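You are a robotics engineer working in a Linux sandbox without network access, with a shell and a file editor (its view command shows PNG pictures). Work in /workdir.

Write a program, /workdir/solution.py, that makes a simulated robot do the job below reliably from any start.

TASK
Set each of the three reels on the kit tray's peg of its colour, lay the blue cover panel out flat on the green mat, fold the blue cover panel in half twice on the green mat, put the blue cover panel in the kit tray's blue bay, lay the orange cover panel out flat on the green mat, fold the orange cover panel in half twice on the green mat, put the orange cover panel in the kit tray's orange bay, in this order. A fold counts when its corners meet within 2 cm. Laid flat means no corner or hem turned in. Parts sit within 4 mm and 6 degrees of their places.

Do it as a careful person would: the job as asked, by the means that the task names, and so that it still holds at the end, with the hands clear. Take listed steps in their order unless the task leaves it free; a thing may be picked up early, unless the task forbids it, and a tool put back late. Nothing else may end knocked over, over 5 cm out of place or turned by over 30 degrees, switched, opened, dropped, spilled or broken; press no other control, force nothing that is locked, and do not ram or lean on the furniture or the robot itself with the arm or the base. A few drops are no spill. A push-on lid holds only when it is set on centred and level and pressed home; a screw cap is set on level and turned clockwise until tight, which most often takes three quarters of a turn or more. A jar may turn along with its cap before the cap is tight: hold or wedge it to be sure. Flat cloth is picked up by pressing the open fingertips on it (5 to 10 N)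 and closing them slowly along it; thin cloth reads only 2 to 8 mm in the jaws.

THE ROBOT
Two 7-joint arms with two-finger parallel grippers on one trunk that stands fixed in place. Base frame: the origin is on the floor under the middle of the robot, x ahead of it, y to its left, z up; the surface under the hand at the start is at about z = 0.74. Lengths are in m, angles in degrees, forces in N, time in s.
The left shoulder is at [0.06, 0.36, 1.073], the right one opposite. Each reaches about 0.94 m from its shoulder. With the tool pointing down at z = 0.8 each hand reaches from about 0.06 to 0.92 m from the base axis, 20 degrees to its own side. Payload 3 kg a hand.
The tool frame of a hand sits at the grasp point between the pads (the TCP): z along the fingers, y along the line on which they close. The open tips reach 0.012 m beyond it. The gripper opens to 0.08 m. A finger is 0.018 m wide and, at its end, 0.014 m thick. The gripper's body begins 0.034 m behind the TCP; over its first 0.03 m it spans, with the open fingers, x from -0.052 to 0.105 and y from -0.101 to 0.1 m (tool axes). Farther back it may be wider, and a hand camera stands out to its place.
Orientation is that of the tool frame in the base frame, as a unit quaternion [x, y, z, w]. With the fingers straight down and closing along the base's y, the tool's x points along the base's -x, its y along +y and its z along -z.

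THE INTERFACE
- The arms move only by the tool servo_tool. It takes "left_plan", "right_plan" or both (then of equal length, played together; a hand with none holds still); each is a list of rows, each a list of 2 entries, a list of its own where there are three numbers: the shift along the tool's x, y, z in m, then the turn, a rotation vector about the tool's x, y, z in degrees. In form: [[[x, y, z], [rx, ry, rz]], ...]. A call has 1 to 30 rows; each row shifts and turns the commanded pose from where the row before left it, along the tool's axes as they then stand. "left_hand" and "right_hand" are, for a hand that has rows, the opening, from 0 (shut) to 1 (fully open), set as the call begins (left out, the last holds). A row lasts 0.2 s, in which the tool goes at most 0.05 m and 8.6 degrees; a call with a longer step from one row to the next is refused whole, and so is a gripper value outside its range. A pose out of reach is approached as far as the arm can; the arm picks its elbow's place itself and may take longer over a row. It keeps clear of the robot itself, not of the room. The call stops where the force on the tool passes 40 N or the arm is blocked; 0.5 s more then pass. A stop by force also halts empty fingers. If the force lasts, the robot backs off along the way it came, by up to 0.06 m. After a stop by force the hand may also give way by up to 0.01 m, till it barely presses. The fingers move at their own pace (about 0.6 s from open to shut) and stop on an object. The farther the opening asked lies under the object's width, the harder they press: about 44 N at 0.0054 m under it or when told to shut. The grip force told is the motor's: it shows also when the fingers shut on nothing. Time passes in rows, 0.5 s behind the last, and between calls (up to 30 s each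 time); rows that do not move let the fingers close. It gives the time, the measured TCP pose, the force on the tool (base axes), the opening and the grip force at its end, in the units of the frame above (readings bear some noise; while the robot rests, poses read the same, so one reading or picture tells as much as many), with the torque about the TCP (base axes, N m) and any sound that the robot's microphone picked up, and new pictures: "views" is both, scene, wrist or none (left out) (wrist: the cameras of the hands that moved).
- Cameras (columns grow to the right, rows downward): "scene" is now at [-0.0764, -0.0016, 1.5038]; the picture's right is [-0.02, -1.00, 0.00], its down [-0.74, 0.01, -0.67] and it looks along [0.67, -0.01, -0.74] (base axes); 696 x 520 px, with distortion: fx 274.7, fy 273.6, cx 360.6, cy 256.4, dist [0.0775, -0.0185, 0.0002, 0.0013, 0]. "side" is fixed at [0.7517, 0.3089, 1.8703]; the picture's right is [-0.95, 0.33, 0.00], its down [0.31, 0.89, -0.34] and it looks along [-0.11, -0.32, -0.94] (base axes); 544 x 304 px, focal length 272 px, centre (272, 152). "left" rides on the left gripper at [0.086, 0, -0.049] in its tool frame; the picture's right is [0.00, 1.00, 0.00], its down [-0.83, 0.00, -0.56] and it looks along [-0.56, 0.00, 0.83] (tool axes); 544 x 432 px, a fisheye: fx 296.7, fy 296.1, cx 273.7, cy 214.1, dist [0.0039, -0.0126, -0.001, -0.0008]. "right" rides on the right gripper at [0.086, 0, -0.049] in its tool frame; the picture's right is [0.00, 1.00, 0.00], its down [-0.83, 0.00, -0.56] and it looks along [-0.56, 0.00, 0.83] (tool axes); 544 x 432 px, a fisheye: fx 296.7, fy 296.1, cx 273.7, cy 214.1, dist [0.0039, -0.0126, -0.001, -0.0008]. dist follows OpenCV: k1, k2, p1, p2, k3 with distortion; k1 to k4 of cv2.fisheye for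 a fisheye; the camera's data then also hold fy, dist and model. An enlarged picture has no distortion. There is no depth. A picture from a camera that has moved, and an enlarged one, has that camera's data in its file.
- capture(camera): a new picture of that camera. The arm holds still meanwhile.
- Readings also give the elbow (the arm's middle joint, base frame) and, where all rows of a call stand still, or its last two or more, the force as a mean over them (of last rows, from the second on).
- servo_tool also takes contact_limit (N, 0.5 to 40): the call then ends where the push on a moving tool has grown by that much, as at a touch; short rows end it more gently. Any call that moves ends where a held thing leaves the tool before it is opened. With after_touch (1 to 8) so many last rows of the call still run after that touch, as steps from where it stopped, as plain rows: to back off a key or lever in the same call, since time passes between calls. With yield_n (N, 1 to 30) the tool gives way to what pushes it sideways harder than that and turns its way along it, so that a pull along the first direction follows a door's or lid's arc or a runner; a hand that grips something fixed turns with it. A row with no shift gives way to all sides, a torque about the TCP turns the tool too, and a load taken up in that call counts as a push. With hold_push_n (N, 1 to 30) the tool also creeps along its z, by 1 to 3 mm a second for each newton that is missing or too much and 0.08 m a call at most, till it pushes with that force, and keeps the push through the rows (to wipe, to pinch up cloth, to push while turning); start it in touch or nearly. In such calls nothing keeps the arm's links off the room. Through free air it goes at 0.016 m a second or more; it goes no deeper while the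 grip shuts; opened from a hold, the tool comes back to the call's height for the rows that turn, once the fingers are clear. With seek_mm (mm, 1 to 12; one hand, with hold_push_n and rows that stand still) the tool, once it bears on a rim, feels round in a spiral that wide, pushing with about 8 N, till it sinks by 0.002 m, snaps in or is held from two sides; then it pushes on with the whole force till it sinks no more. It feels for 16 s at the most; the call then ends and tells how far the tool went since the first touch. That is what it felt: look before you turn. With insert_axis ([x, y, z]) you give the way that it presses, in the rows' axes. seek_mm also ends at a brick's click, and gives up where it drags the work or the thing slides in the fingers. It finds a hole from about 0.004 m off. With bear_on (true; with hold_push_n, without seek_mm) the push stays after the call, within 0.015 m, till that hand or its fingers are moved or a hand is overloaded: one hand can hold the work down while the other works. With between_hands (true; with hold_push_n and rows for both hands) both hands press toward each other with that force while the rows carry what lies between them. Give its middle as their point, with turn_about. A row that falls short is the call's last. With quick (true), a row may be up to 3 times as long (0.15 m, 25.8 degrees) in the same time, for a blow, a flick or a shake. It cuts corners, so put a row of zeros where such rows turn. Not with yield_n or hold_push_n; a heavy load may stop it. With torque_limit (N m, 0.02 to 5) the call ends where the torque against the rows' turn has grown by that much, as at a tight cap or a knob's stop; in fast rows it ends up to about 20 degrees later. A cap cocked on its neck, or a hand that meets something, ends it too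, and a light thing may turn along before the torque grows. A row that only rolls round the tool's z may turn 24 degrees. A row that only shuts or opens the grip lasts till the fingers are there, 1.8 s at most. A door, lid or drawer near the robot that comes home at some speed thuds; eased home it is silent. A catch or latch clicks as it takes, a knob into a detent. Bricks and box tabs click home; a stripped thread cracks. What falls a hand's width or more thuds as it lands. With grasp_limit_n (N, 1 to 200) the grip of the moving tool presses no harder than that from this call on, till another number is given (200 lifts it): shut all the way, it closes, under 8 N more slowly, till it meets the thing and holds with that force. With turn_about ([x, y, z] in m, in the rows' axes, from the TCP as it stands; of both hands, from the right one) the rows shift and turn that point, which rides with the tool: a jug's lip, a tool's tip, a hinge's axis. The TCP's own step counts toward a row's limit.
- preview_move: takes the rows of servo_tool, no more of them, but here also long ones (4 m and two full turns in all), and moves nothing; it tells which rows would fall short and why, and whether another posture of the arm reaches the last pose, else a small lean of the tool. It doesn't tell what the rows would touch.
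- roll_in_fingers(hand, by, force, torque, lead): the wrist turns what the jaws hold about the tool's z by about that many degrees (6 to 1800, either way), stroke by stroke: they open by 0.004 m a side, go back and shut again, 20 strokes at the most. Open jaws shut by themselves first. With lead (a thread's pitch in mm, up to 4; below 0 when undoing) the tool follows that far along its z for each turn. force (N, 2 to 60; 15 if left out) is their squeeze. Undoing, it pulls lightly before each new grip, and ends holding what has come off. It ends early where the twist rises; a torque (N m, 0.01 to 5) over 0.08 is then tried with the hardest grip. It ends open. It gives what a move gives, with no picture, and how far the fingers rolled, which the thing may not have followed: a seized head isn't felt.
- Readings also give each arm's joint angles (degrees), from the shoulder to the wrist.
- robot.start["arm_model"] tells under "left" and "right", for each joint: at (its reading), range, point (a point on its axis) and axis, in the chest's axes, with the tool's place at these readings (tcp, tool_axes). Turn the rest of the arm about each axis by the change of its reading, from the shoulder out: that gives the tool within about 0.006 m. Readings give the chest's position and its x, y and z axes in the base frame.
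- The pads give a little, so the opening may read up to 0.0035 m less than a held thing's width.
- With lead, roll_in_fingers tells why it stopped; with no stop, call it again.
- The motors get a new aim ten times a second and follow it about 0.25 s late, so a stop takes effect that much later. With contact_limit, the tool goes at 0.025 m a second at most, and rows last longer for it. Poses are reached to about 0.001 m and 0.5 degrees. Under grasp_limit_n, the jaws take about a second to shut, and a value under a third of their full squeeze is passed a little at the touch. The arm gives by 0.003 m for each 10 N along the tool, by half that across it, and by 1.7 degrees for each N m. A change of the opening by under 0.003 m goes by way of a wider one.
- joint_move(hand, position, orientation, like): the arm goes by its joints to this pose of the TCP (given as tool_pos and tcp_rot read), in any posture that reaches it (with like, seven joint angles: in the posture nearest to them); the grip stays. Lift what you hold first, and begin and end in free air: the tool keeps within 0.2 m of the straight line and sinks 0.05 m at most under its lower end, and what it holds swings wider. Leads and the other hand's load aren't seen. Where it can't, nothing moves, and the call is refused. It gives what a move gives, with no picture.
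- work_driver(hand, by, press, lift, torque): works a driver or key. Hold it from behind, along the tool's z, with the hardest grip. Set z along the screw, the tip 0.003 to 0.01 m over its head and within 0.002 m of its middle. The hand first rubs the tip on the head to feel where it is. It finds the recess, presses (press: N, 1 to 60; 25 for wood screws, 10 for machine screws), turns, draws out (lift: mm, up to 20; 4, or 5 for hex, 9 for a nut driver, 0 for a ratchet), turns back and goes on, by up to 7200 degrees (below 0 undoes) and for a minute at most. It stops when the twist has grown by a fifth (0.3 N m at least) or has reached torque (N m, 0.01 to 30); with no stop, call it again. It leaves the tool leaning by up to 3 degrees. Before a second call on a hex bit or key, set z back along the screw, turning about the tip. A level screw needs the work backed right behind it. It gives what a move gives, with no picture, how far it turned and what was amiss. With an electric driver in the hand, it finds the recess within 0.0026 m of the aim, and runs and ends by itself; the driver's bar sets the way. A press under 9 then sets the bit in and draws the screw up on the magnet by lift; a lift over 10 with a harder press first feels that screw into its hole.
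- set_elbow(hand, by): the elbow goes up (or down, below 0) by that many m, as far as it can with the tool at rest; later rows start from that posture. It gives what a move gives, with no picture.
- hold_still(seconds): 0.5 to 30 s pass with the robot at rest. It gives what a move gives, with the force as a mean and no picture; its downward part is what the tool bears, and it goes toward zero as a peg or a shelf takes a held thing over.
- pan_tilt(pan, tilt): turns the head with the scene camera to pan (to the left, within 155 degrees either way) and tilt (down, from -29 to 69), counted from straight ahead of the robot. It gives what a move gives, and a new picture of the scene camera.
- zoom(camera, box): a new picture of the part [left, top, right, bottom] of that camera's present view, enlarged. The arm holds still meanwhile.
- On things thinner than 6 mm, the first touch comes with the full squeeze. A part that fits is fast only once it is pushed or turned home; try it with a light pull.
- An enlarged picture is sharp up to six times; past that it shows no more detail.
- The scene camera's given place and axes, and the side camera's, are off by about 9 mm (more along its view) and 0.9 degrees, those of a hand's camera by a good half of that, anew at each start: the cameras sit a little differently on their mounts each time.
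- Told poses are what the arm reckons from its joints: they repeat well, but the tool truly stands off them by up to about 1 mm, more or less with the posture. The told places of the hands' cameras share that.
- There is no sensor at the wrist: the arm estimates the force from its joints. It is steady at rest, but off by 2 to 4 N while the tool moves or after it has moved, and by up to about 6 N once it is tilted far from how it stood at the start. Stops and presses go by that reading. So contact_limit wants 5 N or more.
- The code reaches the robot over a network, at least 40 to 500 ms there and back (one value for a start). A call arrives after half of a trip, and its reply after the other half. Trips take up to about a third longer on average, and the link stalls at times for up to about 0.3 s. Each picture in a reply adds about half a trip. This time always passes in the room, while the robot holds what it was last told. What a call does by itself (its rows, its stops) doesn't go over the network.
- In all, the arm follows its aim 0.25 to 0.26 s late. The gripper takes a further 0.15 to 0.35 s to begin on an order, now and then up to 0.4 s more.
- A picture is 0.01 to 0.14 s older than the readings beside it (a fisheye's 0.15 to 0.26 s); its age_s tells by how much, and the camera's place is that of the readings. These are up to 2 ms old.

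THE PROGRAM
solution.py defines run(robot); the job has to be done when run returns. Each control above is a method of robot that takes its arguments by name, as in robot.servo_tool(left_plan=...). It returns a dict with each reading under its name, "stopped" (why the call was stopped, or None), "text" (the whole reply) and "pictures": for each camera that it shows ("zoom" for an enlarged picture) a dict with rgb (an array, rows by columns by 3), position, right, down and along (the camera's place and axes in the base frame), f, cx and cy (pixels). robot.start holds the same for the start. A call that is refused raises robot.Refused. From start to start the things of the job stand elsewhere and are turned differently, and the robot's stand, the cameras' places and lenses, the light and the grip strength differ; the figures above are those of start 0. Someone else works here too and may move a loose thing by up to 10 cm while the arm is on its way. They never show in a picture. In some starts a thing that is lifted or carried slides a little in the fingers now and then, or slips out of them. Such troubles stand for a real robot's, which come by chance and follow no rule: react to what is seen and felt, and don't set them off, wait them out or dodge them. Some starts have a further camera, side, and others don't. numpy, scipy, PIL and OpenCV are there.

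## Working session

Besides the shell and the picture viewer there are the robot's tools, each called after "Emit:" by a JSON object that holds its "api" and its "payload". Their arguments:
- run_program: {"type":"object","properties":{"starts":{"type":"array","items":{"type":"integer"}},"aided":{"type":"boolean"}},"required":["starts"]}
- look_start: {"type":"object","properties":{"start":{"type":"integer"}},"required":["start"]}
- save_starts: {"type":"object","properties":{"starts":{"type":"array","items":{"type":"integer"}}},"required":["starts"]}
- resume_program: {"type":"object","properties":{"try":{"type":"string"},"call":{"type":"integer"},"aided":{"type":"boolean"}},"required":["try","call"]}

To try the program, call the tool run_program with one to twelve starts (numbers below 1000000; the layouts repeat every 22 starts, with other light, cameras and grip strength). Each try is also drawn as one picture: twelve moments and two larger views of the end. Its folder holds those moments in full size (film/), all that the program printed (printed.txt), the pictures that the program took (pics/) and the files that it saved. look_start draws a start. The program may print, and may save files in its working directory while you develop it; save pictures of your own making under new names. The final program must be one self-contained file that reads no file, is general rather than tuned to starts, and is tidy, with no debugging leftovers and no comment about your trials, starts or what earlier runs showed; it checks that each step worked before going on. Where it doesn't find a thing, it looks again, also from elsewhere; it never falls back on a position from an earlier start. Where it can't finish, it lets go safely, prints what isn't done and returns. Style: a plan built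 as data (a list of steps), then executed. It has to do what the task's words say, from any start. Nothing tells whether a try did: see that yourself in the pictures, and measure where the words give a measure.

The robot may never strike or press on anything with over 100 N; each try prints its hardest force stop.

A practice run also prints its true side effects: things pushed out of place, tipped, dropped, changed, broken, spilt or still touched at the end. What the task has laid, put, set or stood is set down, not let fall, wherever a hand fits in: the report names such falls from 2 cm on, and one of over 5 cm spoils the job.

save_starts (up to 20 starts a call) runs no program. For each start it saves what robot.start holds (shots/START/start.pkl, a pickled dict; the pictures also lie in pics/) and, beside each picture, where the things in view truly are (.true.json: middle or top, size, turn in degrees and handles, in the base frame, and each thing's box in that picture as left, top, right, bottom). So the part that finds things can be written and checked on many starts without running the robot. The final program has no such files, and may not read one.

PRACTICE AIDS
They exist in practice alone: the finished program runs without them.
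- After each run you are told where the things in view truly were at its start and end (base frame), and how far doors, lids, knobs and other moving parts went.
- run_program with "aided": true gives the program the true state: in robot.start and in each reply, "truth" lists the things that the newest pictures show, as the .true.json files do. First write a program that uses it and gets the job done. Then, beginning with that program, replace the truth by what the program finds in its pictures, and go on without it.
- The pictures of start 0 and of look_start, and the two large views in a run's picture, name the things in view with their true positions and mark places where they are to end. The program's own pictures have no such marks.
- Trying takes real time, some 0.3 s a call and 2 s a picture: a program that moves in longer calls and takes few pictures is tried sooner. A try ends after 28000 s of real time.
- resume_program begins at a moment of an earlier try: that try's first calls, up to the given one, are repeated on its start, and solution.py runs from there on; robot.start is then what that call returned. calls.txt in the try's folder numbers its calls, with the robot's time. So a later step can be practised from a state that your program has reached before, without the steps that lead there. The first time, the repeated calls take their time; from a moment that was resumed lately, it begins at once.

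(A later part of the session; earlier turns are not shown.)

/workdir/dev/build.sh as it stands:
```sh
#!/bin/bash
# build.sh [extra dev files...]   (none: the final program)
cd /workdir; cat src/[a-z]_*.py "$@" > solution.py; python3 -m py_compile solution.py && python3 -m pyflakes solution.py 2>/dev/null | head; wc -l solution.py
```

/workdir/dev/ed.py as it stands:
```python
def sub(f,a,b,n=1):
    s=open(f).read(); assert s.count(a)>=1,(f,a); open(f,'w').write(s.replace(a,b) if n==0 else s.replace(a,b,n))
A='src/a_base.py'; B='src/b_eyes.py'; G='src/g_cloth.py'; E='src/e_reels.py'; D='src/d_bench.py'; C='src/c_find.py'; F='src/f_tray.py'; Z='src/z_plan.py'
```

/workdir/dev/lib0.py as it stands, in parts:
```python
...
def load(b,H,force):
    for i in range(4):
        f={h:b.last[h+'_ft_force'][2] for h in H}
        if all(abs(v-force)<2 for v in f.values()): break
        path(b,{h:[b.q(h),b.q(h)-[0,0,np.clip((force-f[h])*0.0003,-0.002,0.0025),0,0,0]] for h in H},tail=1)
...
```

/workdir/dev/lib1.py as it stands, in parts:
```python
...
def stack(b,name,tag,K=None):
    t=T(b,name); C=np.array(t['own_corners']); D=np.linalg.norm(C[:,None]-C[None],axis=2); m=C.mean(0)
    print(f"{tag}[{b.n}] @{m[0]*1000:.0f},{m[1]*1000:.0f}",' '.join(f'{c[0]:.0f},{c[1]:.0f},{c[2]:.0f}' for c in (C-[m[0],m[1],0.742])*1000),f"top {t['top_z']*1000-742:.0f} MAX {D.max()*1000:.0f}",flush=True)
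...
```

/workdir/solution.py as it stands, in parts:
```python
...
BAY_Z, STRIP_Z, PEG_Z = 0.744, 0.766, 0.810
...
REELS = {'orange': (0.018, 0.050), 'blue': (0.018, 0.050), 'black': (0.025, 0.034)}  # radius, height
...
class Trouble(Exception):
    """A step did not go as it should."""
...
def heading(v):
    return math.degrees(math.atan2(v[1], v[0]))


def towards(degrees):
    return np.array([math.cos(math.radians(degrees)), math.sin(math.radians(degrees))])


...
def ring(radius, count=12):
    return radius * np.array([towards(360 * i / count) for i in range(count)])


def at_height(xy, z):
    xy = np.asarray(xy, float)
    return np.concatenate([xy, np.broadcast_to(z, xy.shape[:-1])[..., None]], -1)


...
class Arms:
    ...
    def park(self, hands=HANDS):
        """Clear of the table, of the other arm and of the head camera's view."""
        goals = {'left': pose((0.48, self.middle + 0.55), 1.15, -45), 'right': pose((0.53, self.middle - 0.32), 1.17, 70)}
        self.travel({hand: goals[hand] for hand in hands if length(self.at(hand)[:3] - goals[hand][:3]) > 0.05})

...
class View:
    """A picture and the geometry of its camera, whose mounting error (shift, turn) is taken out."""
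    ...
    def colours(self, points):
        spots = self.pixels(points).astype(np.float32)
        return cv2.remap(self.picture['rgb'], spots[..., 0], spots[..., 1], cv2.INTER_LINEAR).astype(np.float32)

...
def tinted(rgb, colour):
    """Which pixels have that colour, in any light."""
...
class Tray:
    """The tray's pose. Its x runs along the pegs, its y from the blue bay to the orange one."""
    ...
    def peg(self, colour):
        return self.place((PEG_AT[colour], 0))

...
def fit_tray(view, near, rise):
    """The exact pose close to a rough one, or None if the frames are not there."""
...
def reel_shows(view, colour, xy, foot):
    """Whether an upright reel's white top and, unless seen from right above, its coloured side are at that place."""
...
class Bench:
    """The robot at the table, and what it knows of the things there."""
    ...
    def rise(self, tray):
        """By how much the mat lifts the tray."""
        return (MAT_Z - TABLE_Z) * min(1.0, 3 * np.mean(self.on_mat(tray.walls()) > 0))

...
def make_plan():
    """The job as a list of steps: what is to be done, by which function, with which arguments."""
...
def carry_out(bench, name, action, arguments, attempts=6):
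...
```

View /workdir/runs/090_start311/pics/032_right.png

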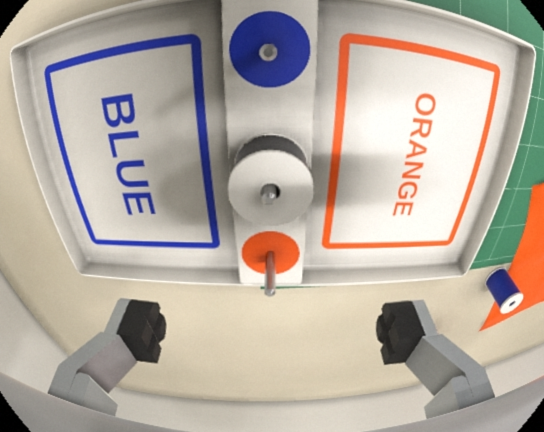

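```bash
cd /workdir && grep -n "def reel_shows" -A16 src/c_find.py; sed -n '/^def spot_reels/,/^def fetch_reel/p' src/e_reels.py | head -60; sed -n '/^class View/,/^class Eyes/p' src/b_eyes.py | head -90; cat runs/090_start311/pics/032_right.json | head -c 600
```

```text
80:def reel_shows(view, colour, xy, foot):
81-    """Whether an upright reel's white top and, unless seen from right above, its coloured side are at that place."""
82-    radius, height = REELS[colour]
83-    top = view.colours(at_height(xy + ring(0.66 * radius, 24)[None], foot + height))
84-    white = top.min(-1)
85-    if white.min() < 0.55 * np.percentile(top.max(-1), 75) or white.min() < 45:
86-        return False
87-    sight = view.place - (*xy, foot + height)
88-    if np.hypot(*sight[:2]) < 0.55 * sight[2]:
89-        return True
90-    facing = xy + np.array([0.92 * radius * towards(heading(sight) + a) for a in (-25, 0, 25)])
91-    side = view.colours(np.stack([at_height(facing, foot + share * height) for share in (0.3, 0.45, 0.6)]))
92-    return tinted(side, colour).mean() > 0.65
93-
94-
95-def find_reel(view, colour, low, high, foot, others=()):
96-    """The middle of an upright reel, by the dark bore in its white top, or None. Those at the other places do not count."""
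def spot_reels(bench):
    """Looks the table over for the reels that are not on their pegs yet."""
    view = bench.overview()
    bench.reels = {}
    for colour in REELS.keys() - bench.mounted:
        xy = find_reel(view, colour, *bench.table, TABLE_Z + 0.001)
        if xy is not None:
            bench.reels[colour] = xy
    return view


def grip_depth(colour):
    return 0.16 * REELS[colour][1]


def grasp_reel(bench, hand, colour, grip):
    arms = bench.arms
    if arms.feel(hand, grip):
        raise Trouble(f'the hand met something on its way to the {colour} reel')
    arms.wait([hand], 3, jaws=0, grasp_limit_n=200)
    if not -0.009 < arms.width(hand) - 2 * REELS[colour][0] < 0.005:
        raise Trouble(f'the jaws missed the {colour} reel')
    bench.picked[hand] = arms.at(hand)
    return arms.at(hand)


def take_reel(bench, hand, colour, grip):
    """Hovers, finds the reel anew with the hand's camera and shuts the jaws round its top."""
    arms, back = bench.arms, -attitude(grip).apply((0, 0, 1))[:2]
    arms.alone(hand, raised(grip, 0.105, 0.08 * back), jaws=0.08)
    xy = find_reel(bench.eyes.camera(hand), colour, grip[:2] - 0.025, grip[:2] + 0.025, bench.floor(grip))
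    if xy is None:
        raise Trouble(f'the {colour} reel is no longer where it was')
    grip = pose(xy, *grip[2:])
    arms.go(hand, raised(grip, 0.032, 0.02 * back))
    return grasp_reel(bench, hand, colour, grip)


def free_spot(bench, view, colour, now, fits):
    """A place for a reel, clear of everything else, near where it is now and within the right hand's easy reach."""
    chart = Chart(view, *bench.table, MAT_Z, 0.01)
    cloth = cv2.dilate(chart.opened(chart.mask('blue') | chart.mask('orange'), 0.08), chart.disc(0.10))
    things = bench.obstacles(without=colour)[:, :2]
    spots = chart.xy[6:-6, 6:-6][cloth[6:-6, 6:-6] == 0]
    for xy in sorted(spots, key=lambda xy: length(xy - now) + 10 * max(0, reach('right', xy) - REACH + 0.02)):
        if (reach('right', xy) > 0.4 and abs(bench.on_mat(xy)) > 0.032 and bench.tray.gap(xy) > 0
                and np.linalg.norm(things - xy, axis=1).min() > 0.07 and fits(xy)):
            return xy
    raise Trouble('there is no free place on the table')


def fetch_reel(bench, view, colour):
class View:
    """A picture and the geometry of its camera, whose mounting error (shift, turn) is taken out."""

    def __init__(self, picture, error):
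        self.picture = picture
        self.told = np.array([picture['right'], picture['down'], picture['along']], float)
        self.place = picture['position'] + error[:3] @ self.told
        self.axes = Rotation.from_rotvec(error[3:]).as_matrix() @ self.told

    def pixels(self, points):
        """Column and row of each point; far outside the picture for those that the lens cannot see."""
        p = self.picture
        x, y, z = np.moveaxis((points - self.place) @ self.axes.T, -1, 0)
        aside = np.hypot(x, y) + 1e-12
        angle = np.arctan2(aside, z)
        k = p.get('dist', np.zeros(5))
        if p.get('model') == 'fisheye':
            gain = angle * np.polyval([*k[3::-1], 1], angle ** 2)
        else:
            slope = np.tan(np.minimum(angle, 1.1))
            gain = slope * np.polyval([k[1], k[0], 1], slope ** 2)
        spots = np.stack([p['cx'] + p['f'] * gain * x / aside, p['cy'] + p.get('fy', p['f']) * gain * y / aside], -1)
        return np.where(angle[..., None] < 1.05, spots, -1e4)

    def colours(self, points):
        spots = self.pixels(points).astype(np.float32)
        return cv2.remap(self.picture['rgb'], spots[..., 0], spots[..., 1], cv2.INTER_LINEAR).astype(np.float32)

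    def onto(self, points, z):
        """Where the lines of sight through these points meet the level z."""
        rays = np.asarray(points) - self.place
        return self.place[:2] + rays[..., :2] * (z - self.place[2]) / rays[..., 2:]


class Chart:
    """A level rectangle of the room as a view shows it, straightened: columns along x, rows along y."""

    def __init__(self, view, low, high, z, grain):
        self.low, self.grain = np.asarray(low, float), grain
        xs, ys = (np.arange(a, b, grain) for a, b in zip(low, high))
        self.xy = np.stack(np.meshgrid(xs, ys), -1)
        self.rgb = view.colours(at_height(self.xy, z))
        self.bright = self.rgb.mean(-1)

    def disc(self, across):
        return cv2.getStructuringElement(cv2.MORPH_ELLIPSE, (2 * round(across / self.grain / 2) + 1,) * 2)

    def mask(self, colour):
        return tinted(self.rgb, colour).astype(np.uint8)

    def opened(self, mask, across):
        """Without whatever is narrower than that."""
        return cv2.morphologyEx(mask, cv2.MORPH_OPEN, self.disc(across))

    def closed(self, mask, across):
        return cv2.morphologyEx(mask, cv2.MORPH_CLOSE, self.disc(across))

    def outlines(self, mask):
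        """The rims of the mask's patches, the largest first."""
        rims = cv2.findContours(mask, cv2.RETR_EXTERNAL, cv2.CHAIN_APPROX_NONE)[0]
        return [self.low + self.grain * rim[:, 0] for rim in sorted(rims, key=cv2.contourArea, reverse=True)]


def tinted(rgb, colour):
    """Which pixels have that colour, in any light."""
    total = rgb.sum(-1)
    if colour == 'black':
        return (total > 0) & (rgb.max(-1) < 75) & (np.ptp(rgb, axis=-1) < 18)
    channel, least = {'orange': (0, 0.22), 'green': (1, 0.065), 'blue': (2, 0.13)}[colour]
    return 1.5 * rgb[..., channel] - 0.5 * total > least * (total + 30)


def find_mat(view, low, high):
    """The mat's middle, from its near, far and right edges; a panel may hide the left one."""
    chart = Chart(view, low, high, MAT_Z, 0.002)
    green = chart.xy[chart.opened(chart.closed(chart.mask('green'), 0.004), 0.008) > 0]
    if len(green) < 2000:
        raise Trouble('the green mat is not to be seen')
    green = green[np.all(np.abs(green - np.median(green, 0)) < 2 * MAT_HALF, 1)]
    return np.array([(green[:, 0].min() + green[:, 0].max()) / 2, green[:, 1].min() + MAT_HALF[1]])


def grid_marks(view, near):
    """Points on the mat's printed lines: where each seems to be, across which axis its line lies, and how far out."""
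    middle = find_mat(view, near - MAT_HALF - 0.06, near + MAT_HALF + 0.06)
    chart = Chart(view, middle - MAT_HALF - 0.01, middle + MAT_HALF + 0.01, MAT_Z, 0.001)
    bare = cv2.erode(chart.closed(chart.mask('green'), 0.005), chart.disc(0.010)) > 0
    marks = []
    for axis in (0, 1):
        blur = lambda wide: cv2.GaussianBlur(chart.bright, (0, 0), sigmaX=(wide, 4)[axis], sigmaY=(4, wide)[axis])
{"position": [0.4652, -0.202, 0.9487], "right": [0.0614, 0.9981, 0.0025], "down": [0.8245, -0.0522, 0.5634], "along": [0.5625, -0.0325, -0.8261], "f": 296.7, "cx": 273.7, "cy": 214.1, "fy": 296.1, "dist": [0.0039, -0.0126, -0.001, -0.0008], "model": "fisheye", "age_s": 0.154}
```

```bash
cd /workdir && cat > /tmp/chk.py <<'EOF'
exec(open('solution.py').read())
import json
def V(f):
    p=json.load(open(f+'.json')); p={k:(np.array(v) if isinstance(v,list) else v) for k,v in p.items()}; p['rgb']=cv2.imread(f+'.png')[...,::-1].copy(); return View(p,np.zeros(6))
v=V('runs/090_start311/pics/032_right')
t=fit_tray(v,Tray(np.array([.55,-.21]),-4),0.002); print(t.middle,t.yaw)
xy=t.peg('black'); foot=STRIP_Z+0.002; radius,height=REELS['black']
top=v.colours(at_height(xy+ring(0.66*radius,24)[None],foot+height)); print(top.min(-1).round(),0.55*np.percentile(top.max(-1),75))
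s=v.place-(*xy,foot+height); print(np.hypot(*s[:2])/s[2])
facing=xy+np.array([0.92*radius*towards(heading(s)+a) for a in(-25,0,25)])
print(v.colours(np.stack([at_height(facing,foot+sh*height) for sh in(.3,.45,.6)])).reshape(-1,3)); print(reel_shows(v,'black',xy,foot))
EOF
python3 /tmp/chk.py; sed -n 20,30p runs/090_start311/calls.txt; grep -n "reel_shows" src/*.py | cut -c1-140
```

```text
[ 0.550144  -0.2091687] -3.7136744807738062
[[153. 154. 154. 155. 154. 154. 158. 185. 213. 221. 219. 216. 216. 206.
  200. 193. 182. 167. 156. 154. 150. 152. 151. 151.]] 120.175
0.5810903798066444
[[86. 84. 82.]
 [75. 72. 70.]
 [67. 65. 63.]
 [88. 85. 84.]
 [75. 73. 71.]
 [67. 65. 62.]
 [83. 80. 79.]
 [71. 69. 68.]
 [68. 66. 63.]]
False
20 37.0 s capture
21 38.0 s servo_tool
22 41.6 s servo_tool
23 42.6 s servo_tool
24 43.9 s servo_tool
25 45.1 s servo_tool
26 45.2 s capture
27 48.3 s joint_move
28 48.4 s zoom
29 52.3 s joint_move
30 52.4 s capture
src/c_find.py:80:def reel_shows(view, colour, xy, foot):
src/c_find.py:106:        if reel_shows(view, colour, xy, foot) and all(length(xy - other) > 0.03 for other in others):
src/e_reels.py:126:    if not reel_shows(view, colour, bench.tray.peg(colour), STRIP_Z + bench.rise(bench.tray)):
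```

```bash
cd /workdir && cp solution.py dev/sol_090.py && python3 - <<'EOF'
exec(open('dev/ed.py').read())
sub(B,'def tinted(rgb, colour):\n    """Which pixels have that colour, in any light."""','def tinted(rgb, colour, dark=75):\n    """Which pixels have that colour. Greys below that darkness count as black."""')
sub(B,"(rgb.max(-1) < 75)","(rgb.max(-1) < dark)")
sub(C,"def reel_shows(view, colour, xy, foot):","def reel_shows(view, colour, xy, foot, dark=75):")
sub(C,"    return tinted(side, colour).mean() > 0.65","    return tinted(side, colour, dark).mean() > 0.65")
sub(E,"STRIP_Z + bench.rise(bench.tray)):\n        raise Trouble(f'the {colour} reel does not sit","STRIP_Z + bench.rise(bench.tray), dark=115):\n        raise Trouble(f'the {colour} reel does not sit")
EOF
dev/build.sh; diff dev/sol_090.py solution.py; cp solution.py dev/sol_final.py
cat >> /tmp/chk.py <<'EOF'
print('seated',reel_shows(v,'black',xy,foot,115),'| empty pegs',reel_shows(v,'blue',t.peg('blue'),foot,115),reel_shows(v,'orange',t.peg('orange'),foot,115))
EOF
python3 /tmp/chk.py | tail -1
cat > dev/p10.py <<'EOF'


def run(robot):
    robot.start.setdefault('pictures',{})['scene']=robot.capture(camera='scene')['pictures']['scene']
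    bench=Bench(robot)
    for step in make_plan()[:4]: print(step[0],carry_out(bench,*step,2))
    bench.arms.park()
EOF
dev/build.sh dev/p10.py
```

```text
1390 solution.py
346,347c346,347
< def tinted(rgb, colour):
<     """Which pixels have that colour, in any light."""
---
> def tinted(rgb, colour, dark=75):
>     """Which pixels have that colour. Greys below that darkness count as black."""
350c350
<         return (total > 0) & (rgb.max(-1) < 75) & (np.ptp(rgb, axis=-1) < 18)
---
>         return (total > 0) & (rgb.max(-1) < dark) & (np.ptp(rgb, axis=-1) < 18)
525c525
< def reel_shows(view, colour, xy, foot):
---
> def reel_shows(view, colour, xy, foot, dark=75):
537c537
<     return tinted(side, colour).mean() > 0.65
---
>     return tinted(side, colour, dark).mean() > 0.65
825c825
<     if not reel_shows(view, colour, bench.tray.peg(colour), STRIP_Z + bench.rise(bench.tray)):
---
>     if not reel_shows(view, colour, bench.tray.peg(colour), STRIP_Z + bench.rise(bench.tray), dark=115):
seated True | empty pegs False True
1397 solution.py
```

Emit:
{"api": "resume_program", "payload": {"try": "090_start311", "call": 1, "aided": false}}

```text
start 311: the program ran to its end; ended at 157 s after 80 calls; force stops 0; side effects: none; picture: runs/091_start311/film.png
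truly, at the start (base frame, m): kit tray middle [0.55, -0.21, 0.777], turned -4.0 degrees; orange thread reel middle [0.819, -0.009, 0.765], turned -60.0 degrees; blue thread reel middle [0.723, 0.074, 0.765], turned 174.0 degrees; elastic reel middle [0.781, -0.124, 0.757], turned 43.0 degrees; blue cover panel middle [0.46, 0.274, 0.739], its own corners [[0.326, 0.45, 0.714], [0.33, 0.109, 0.714], [0.597, 0.103, 0.742], [0.594, 0.445, 0.742]], 100% lying open; green mat top [0.54, -0.035, 0.742], turned -90.0 degrees; kit tray's blue bay top [0.542, -0.325, 0.746], turned -4.0 degrees; orange cover panel middle [0.687, 0.26, 0.741], its own corners [[0.863, 0.114, 0.74], [0.798, 0.449, 0.74], [0.52, 0.402, 0.743], [0.585, 0.068, 0.742]], 100% lying open; kit tray's orange bay top [0.557, -0.094, 0.746], turned -4.0 degrees
truly, at the end (base frame, m): kit tray middle [0.548, -0.209, 0.777], turned -5.0 degrees; orange thread reel middle [0.626, -0.215, 0.793], turned -55.0 degrees; blue thread reel middle [0.471, -0.202, 0.793], turned 177.0 degrees; elastic reel middle [0.548, -0.21, 0.785], turned 6.0 degrees; blue cover panel middle [0.46, 0.274, 0.739], its own corners [[0.326, 0.45, 0.714], [0.33, 0.109, 0.714], [0.597, 0.103, 0.742], [0.594, 0.445, 0.742]], 100% lying open; green mat top [0.54, -0.035, 0.742], turned -90.0 degrees; kit tray's blue bay top [0.539, -0.324, 0.746], turned -5.0 degrees; orange cover panel middle [0.687, 0.26, 0.741], its own corners [[0.863, 0.114, 0.74], [0.798, 0.449, 0.74], [0.52, 0.402, 0.743], [0.585, 0.068, 0.742]], 100% lying open; kit tray's orange bay top [0.557, -0.094, 0.746], turned -5.0 degrees
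find the mat True
set reel 1 of 3 on its peg True
set reel 2 of 3 on its peg True
set reel 3 of 3 on its peg True
```

```bash
cd /workdir && dev/build.sh && cmp solution.py dev/sol_final.py && echo restored; tail -14 solution.py; grep -nE "TUNE|DEV|trace|[^_]open\(|imwrite|pickle" solution.py
```

```text
1390 solution.py
restored
                break
    return False


def run(robot):
    bench = Bench(robot)
    plan = make_plan()
    for number, step in enumerate(plan):
        if not carry_out(bench, *step):
            print('Not done:', '; '.join(name for name, _, _ in plan[number:]))
            break
    else:
        print('The job is done.')
    carry_out(bench, 'clear the hands', lambda b: b.arms.park(), (), 2)
```

```bash
cd /workdir && python3 - <<'EOF'
import cv2,numpy as np,glob
t=[]
for n in (310,312,313,314,315,316,317,318,319):
    f=sorted(glob.glob(f'runs/090_start{n}/pics/*_zoom.png'))[-1]
    im=cv2.resize(cv2.imread(f),(600,330)); cv2.putText(im,str(n),(8,26),0,0.9,(0,0,255),2); t.append(im)
cv2.imwrite('dev/m_b.png',np.vstack([np.hstack(t[i:i+3]) for i in (0,3,6)]))
EOF
```

```text
(no output)
```

View /workdir/dev/m_b.png

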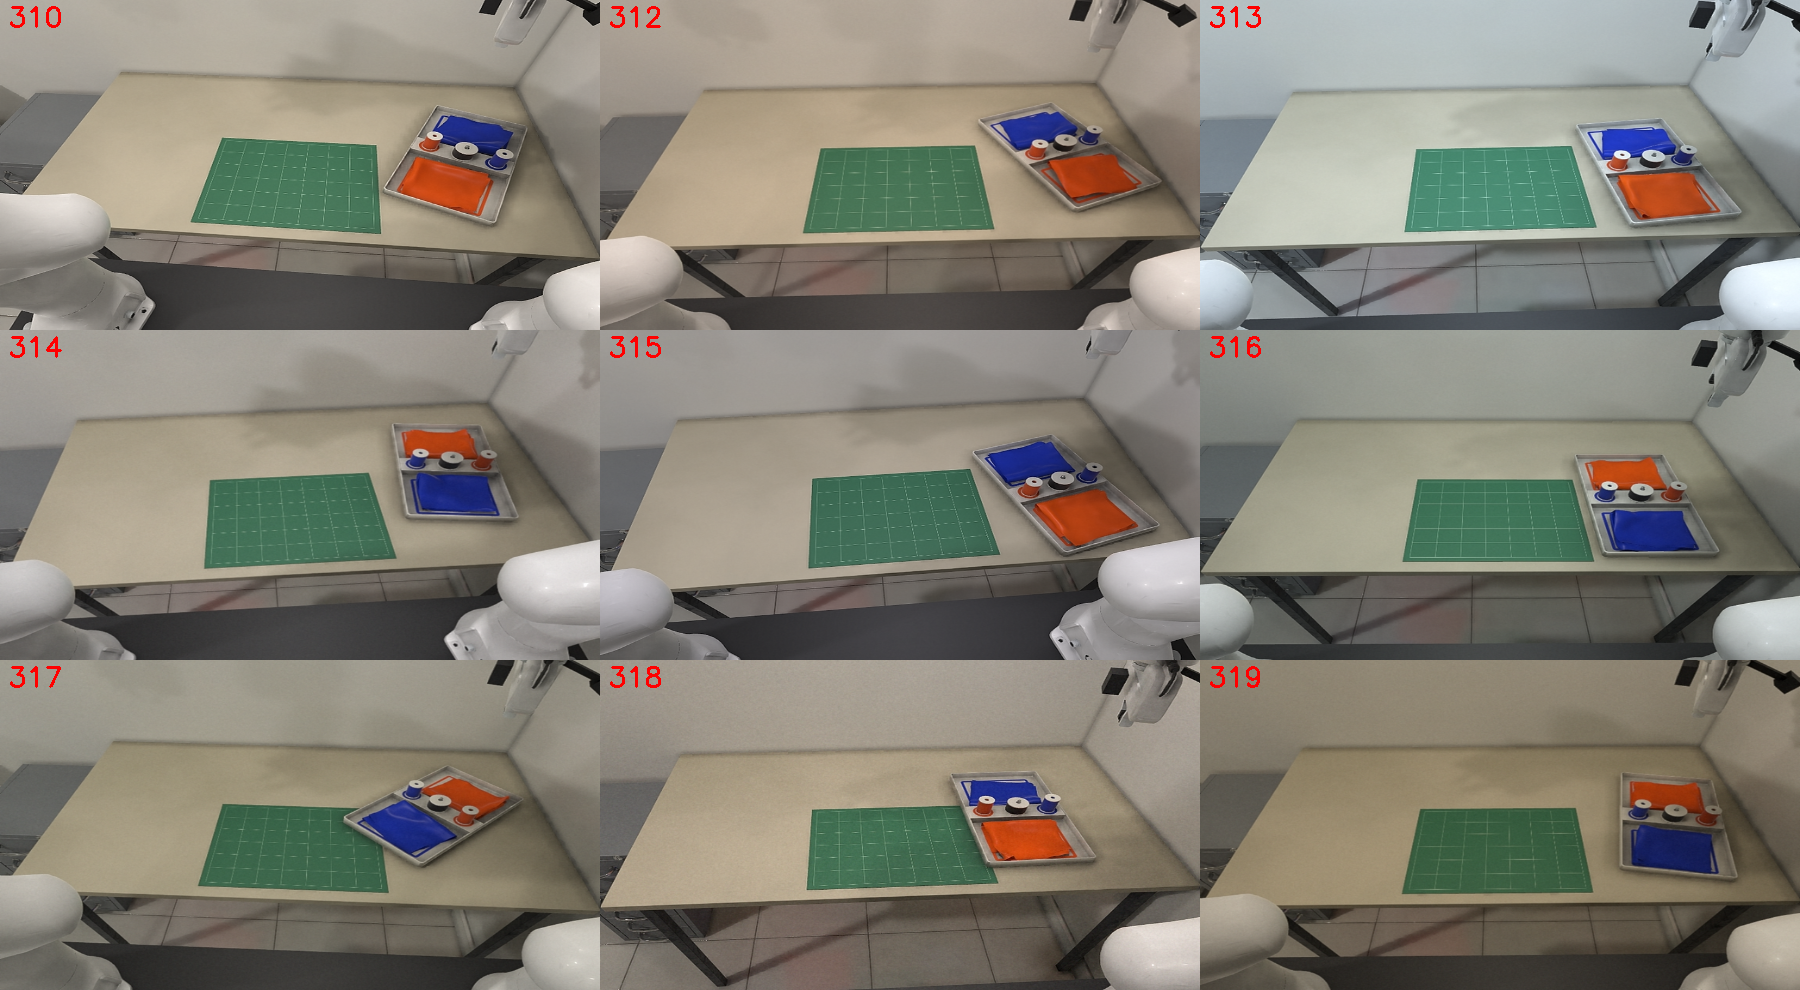

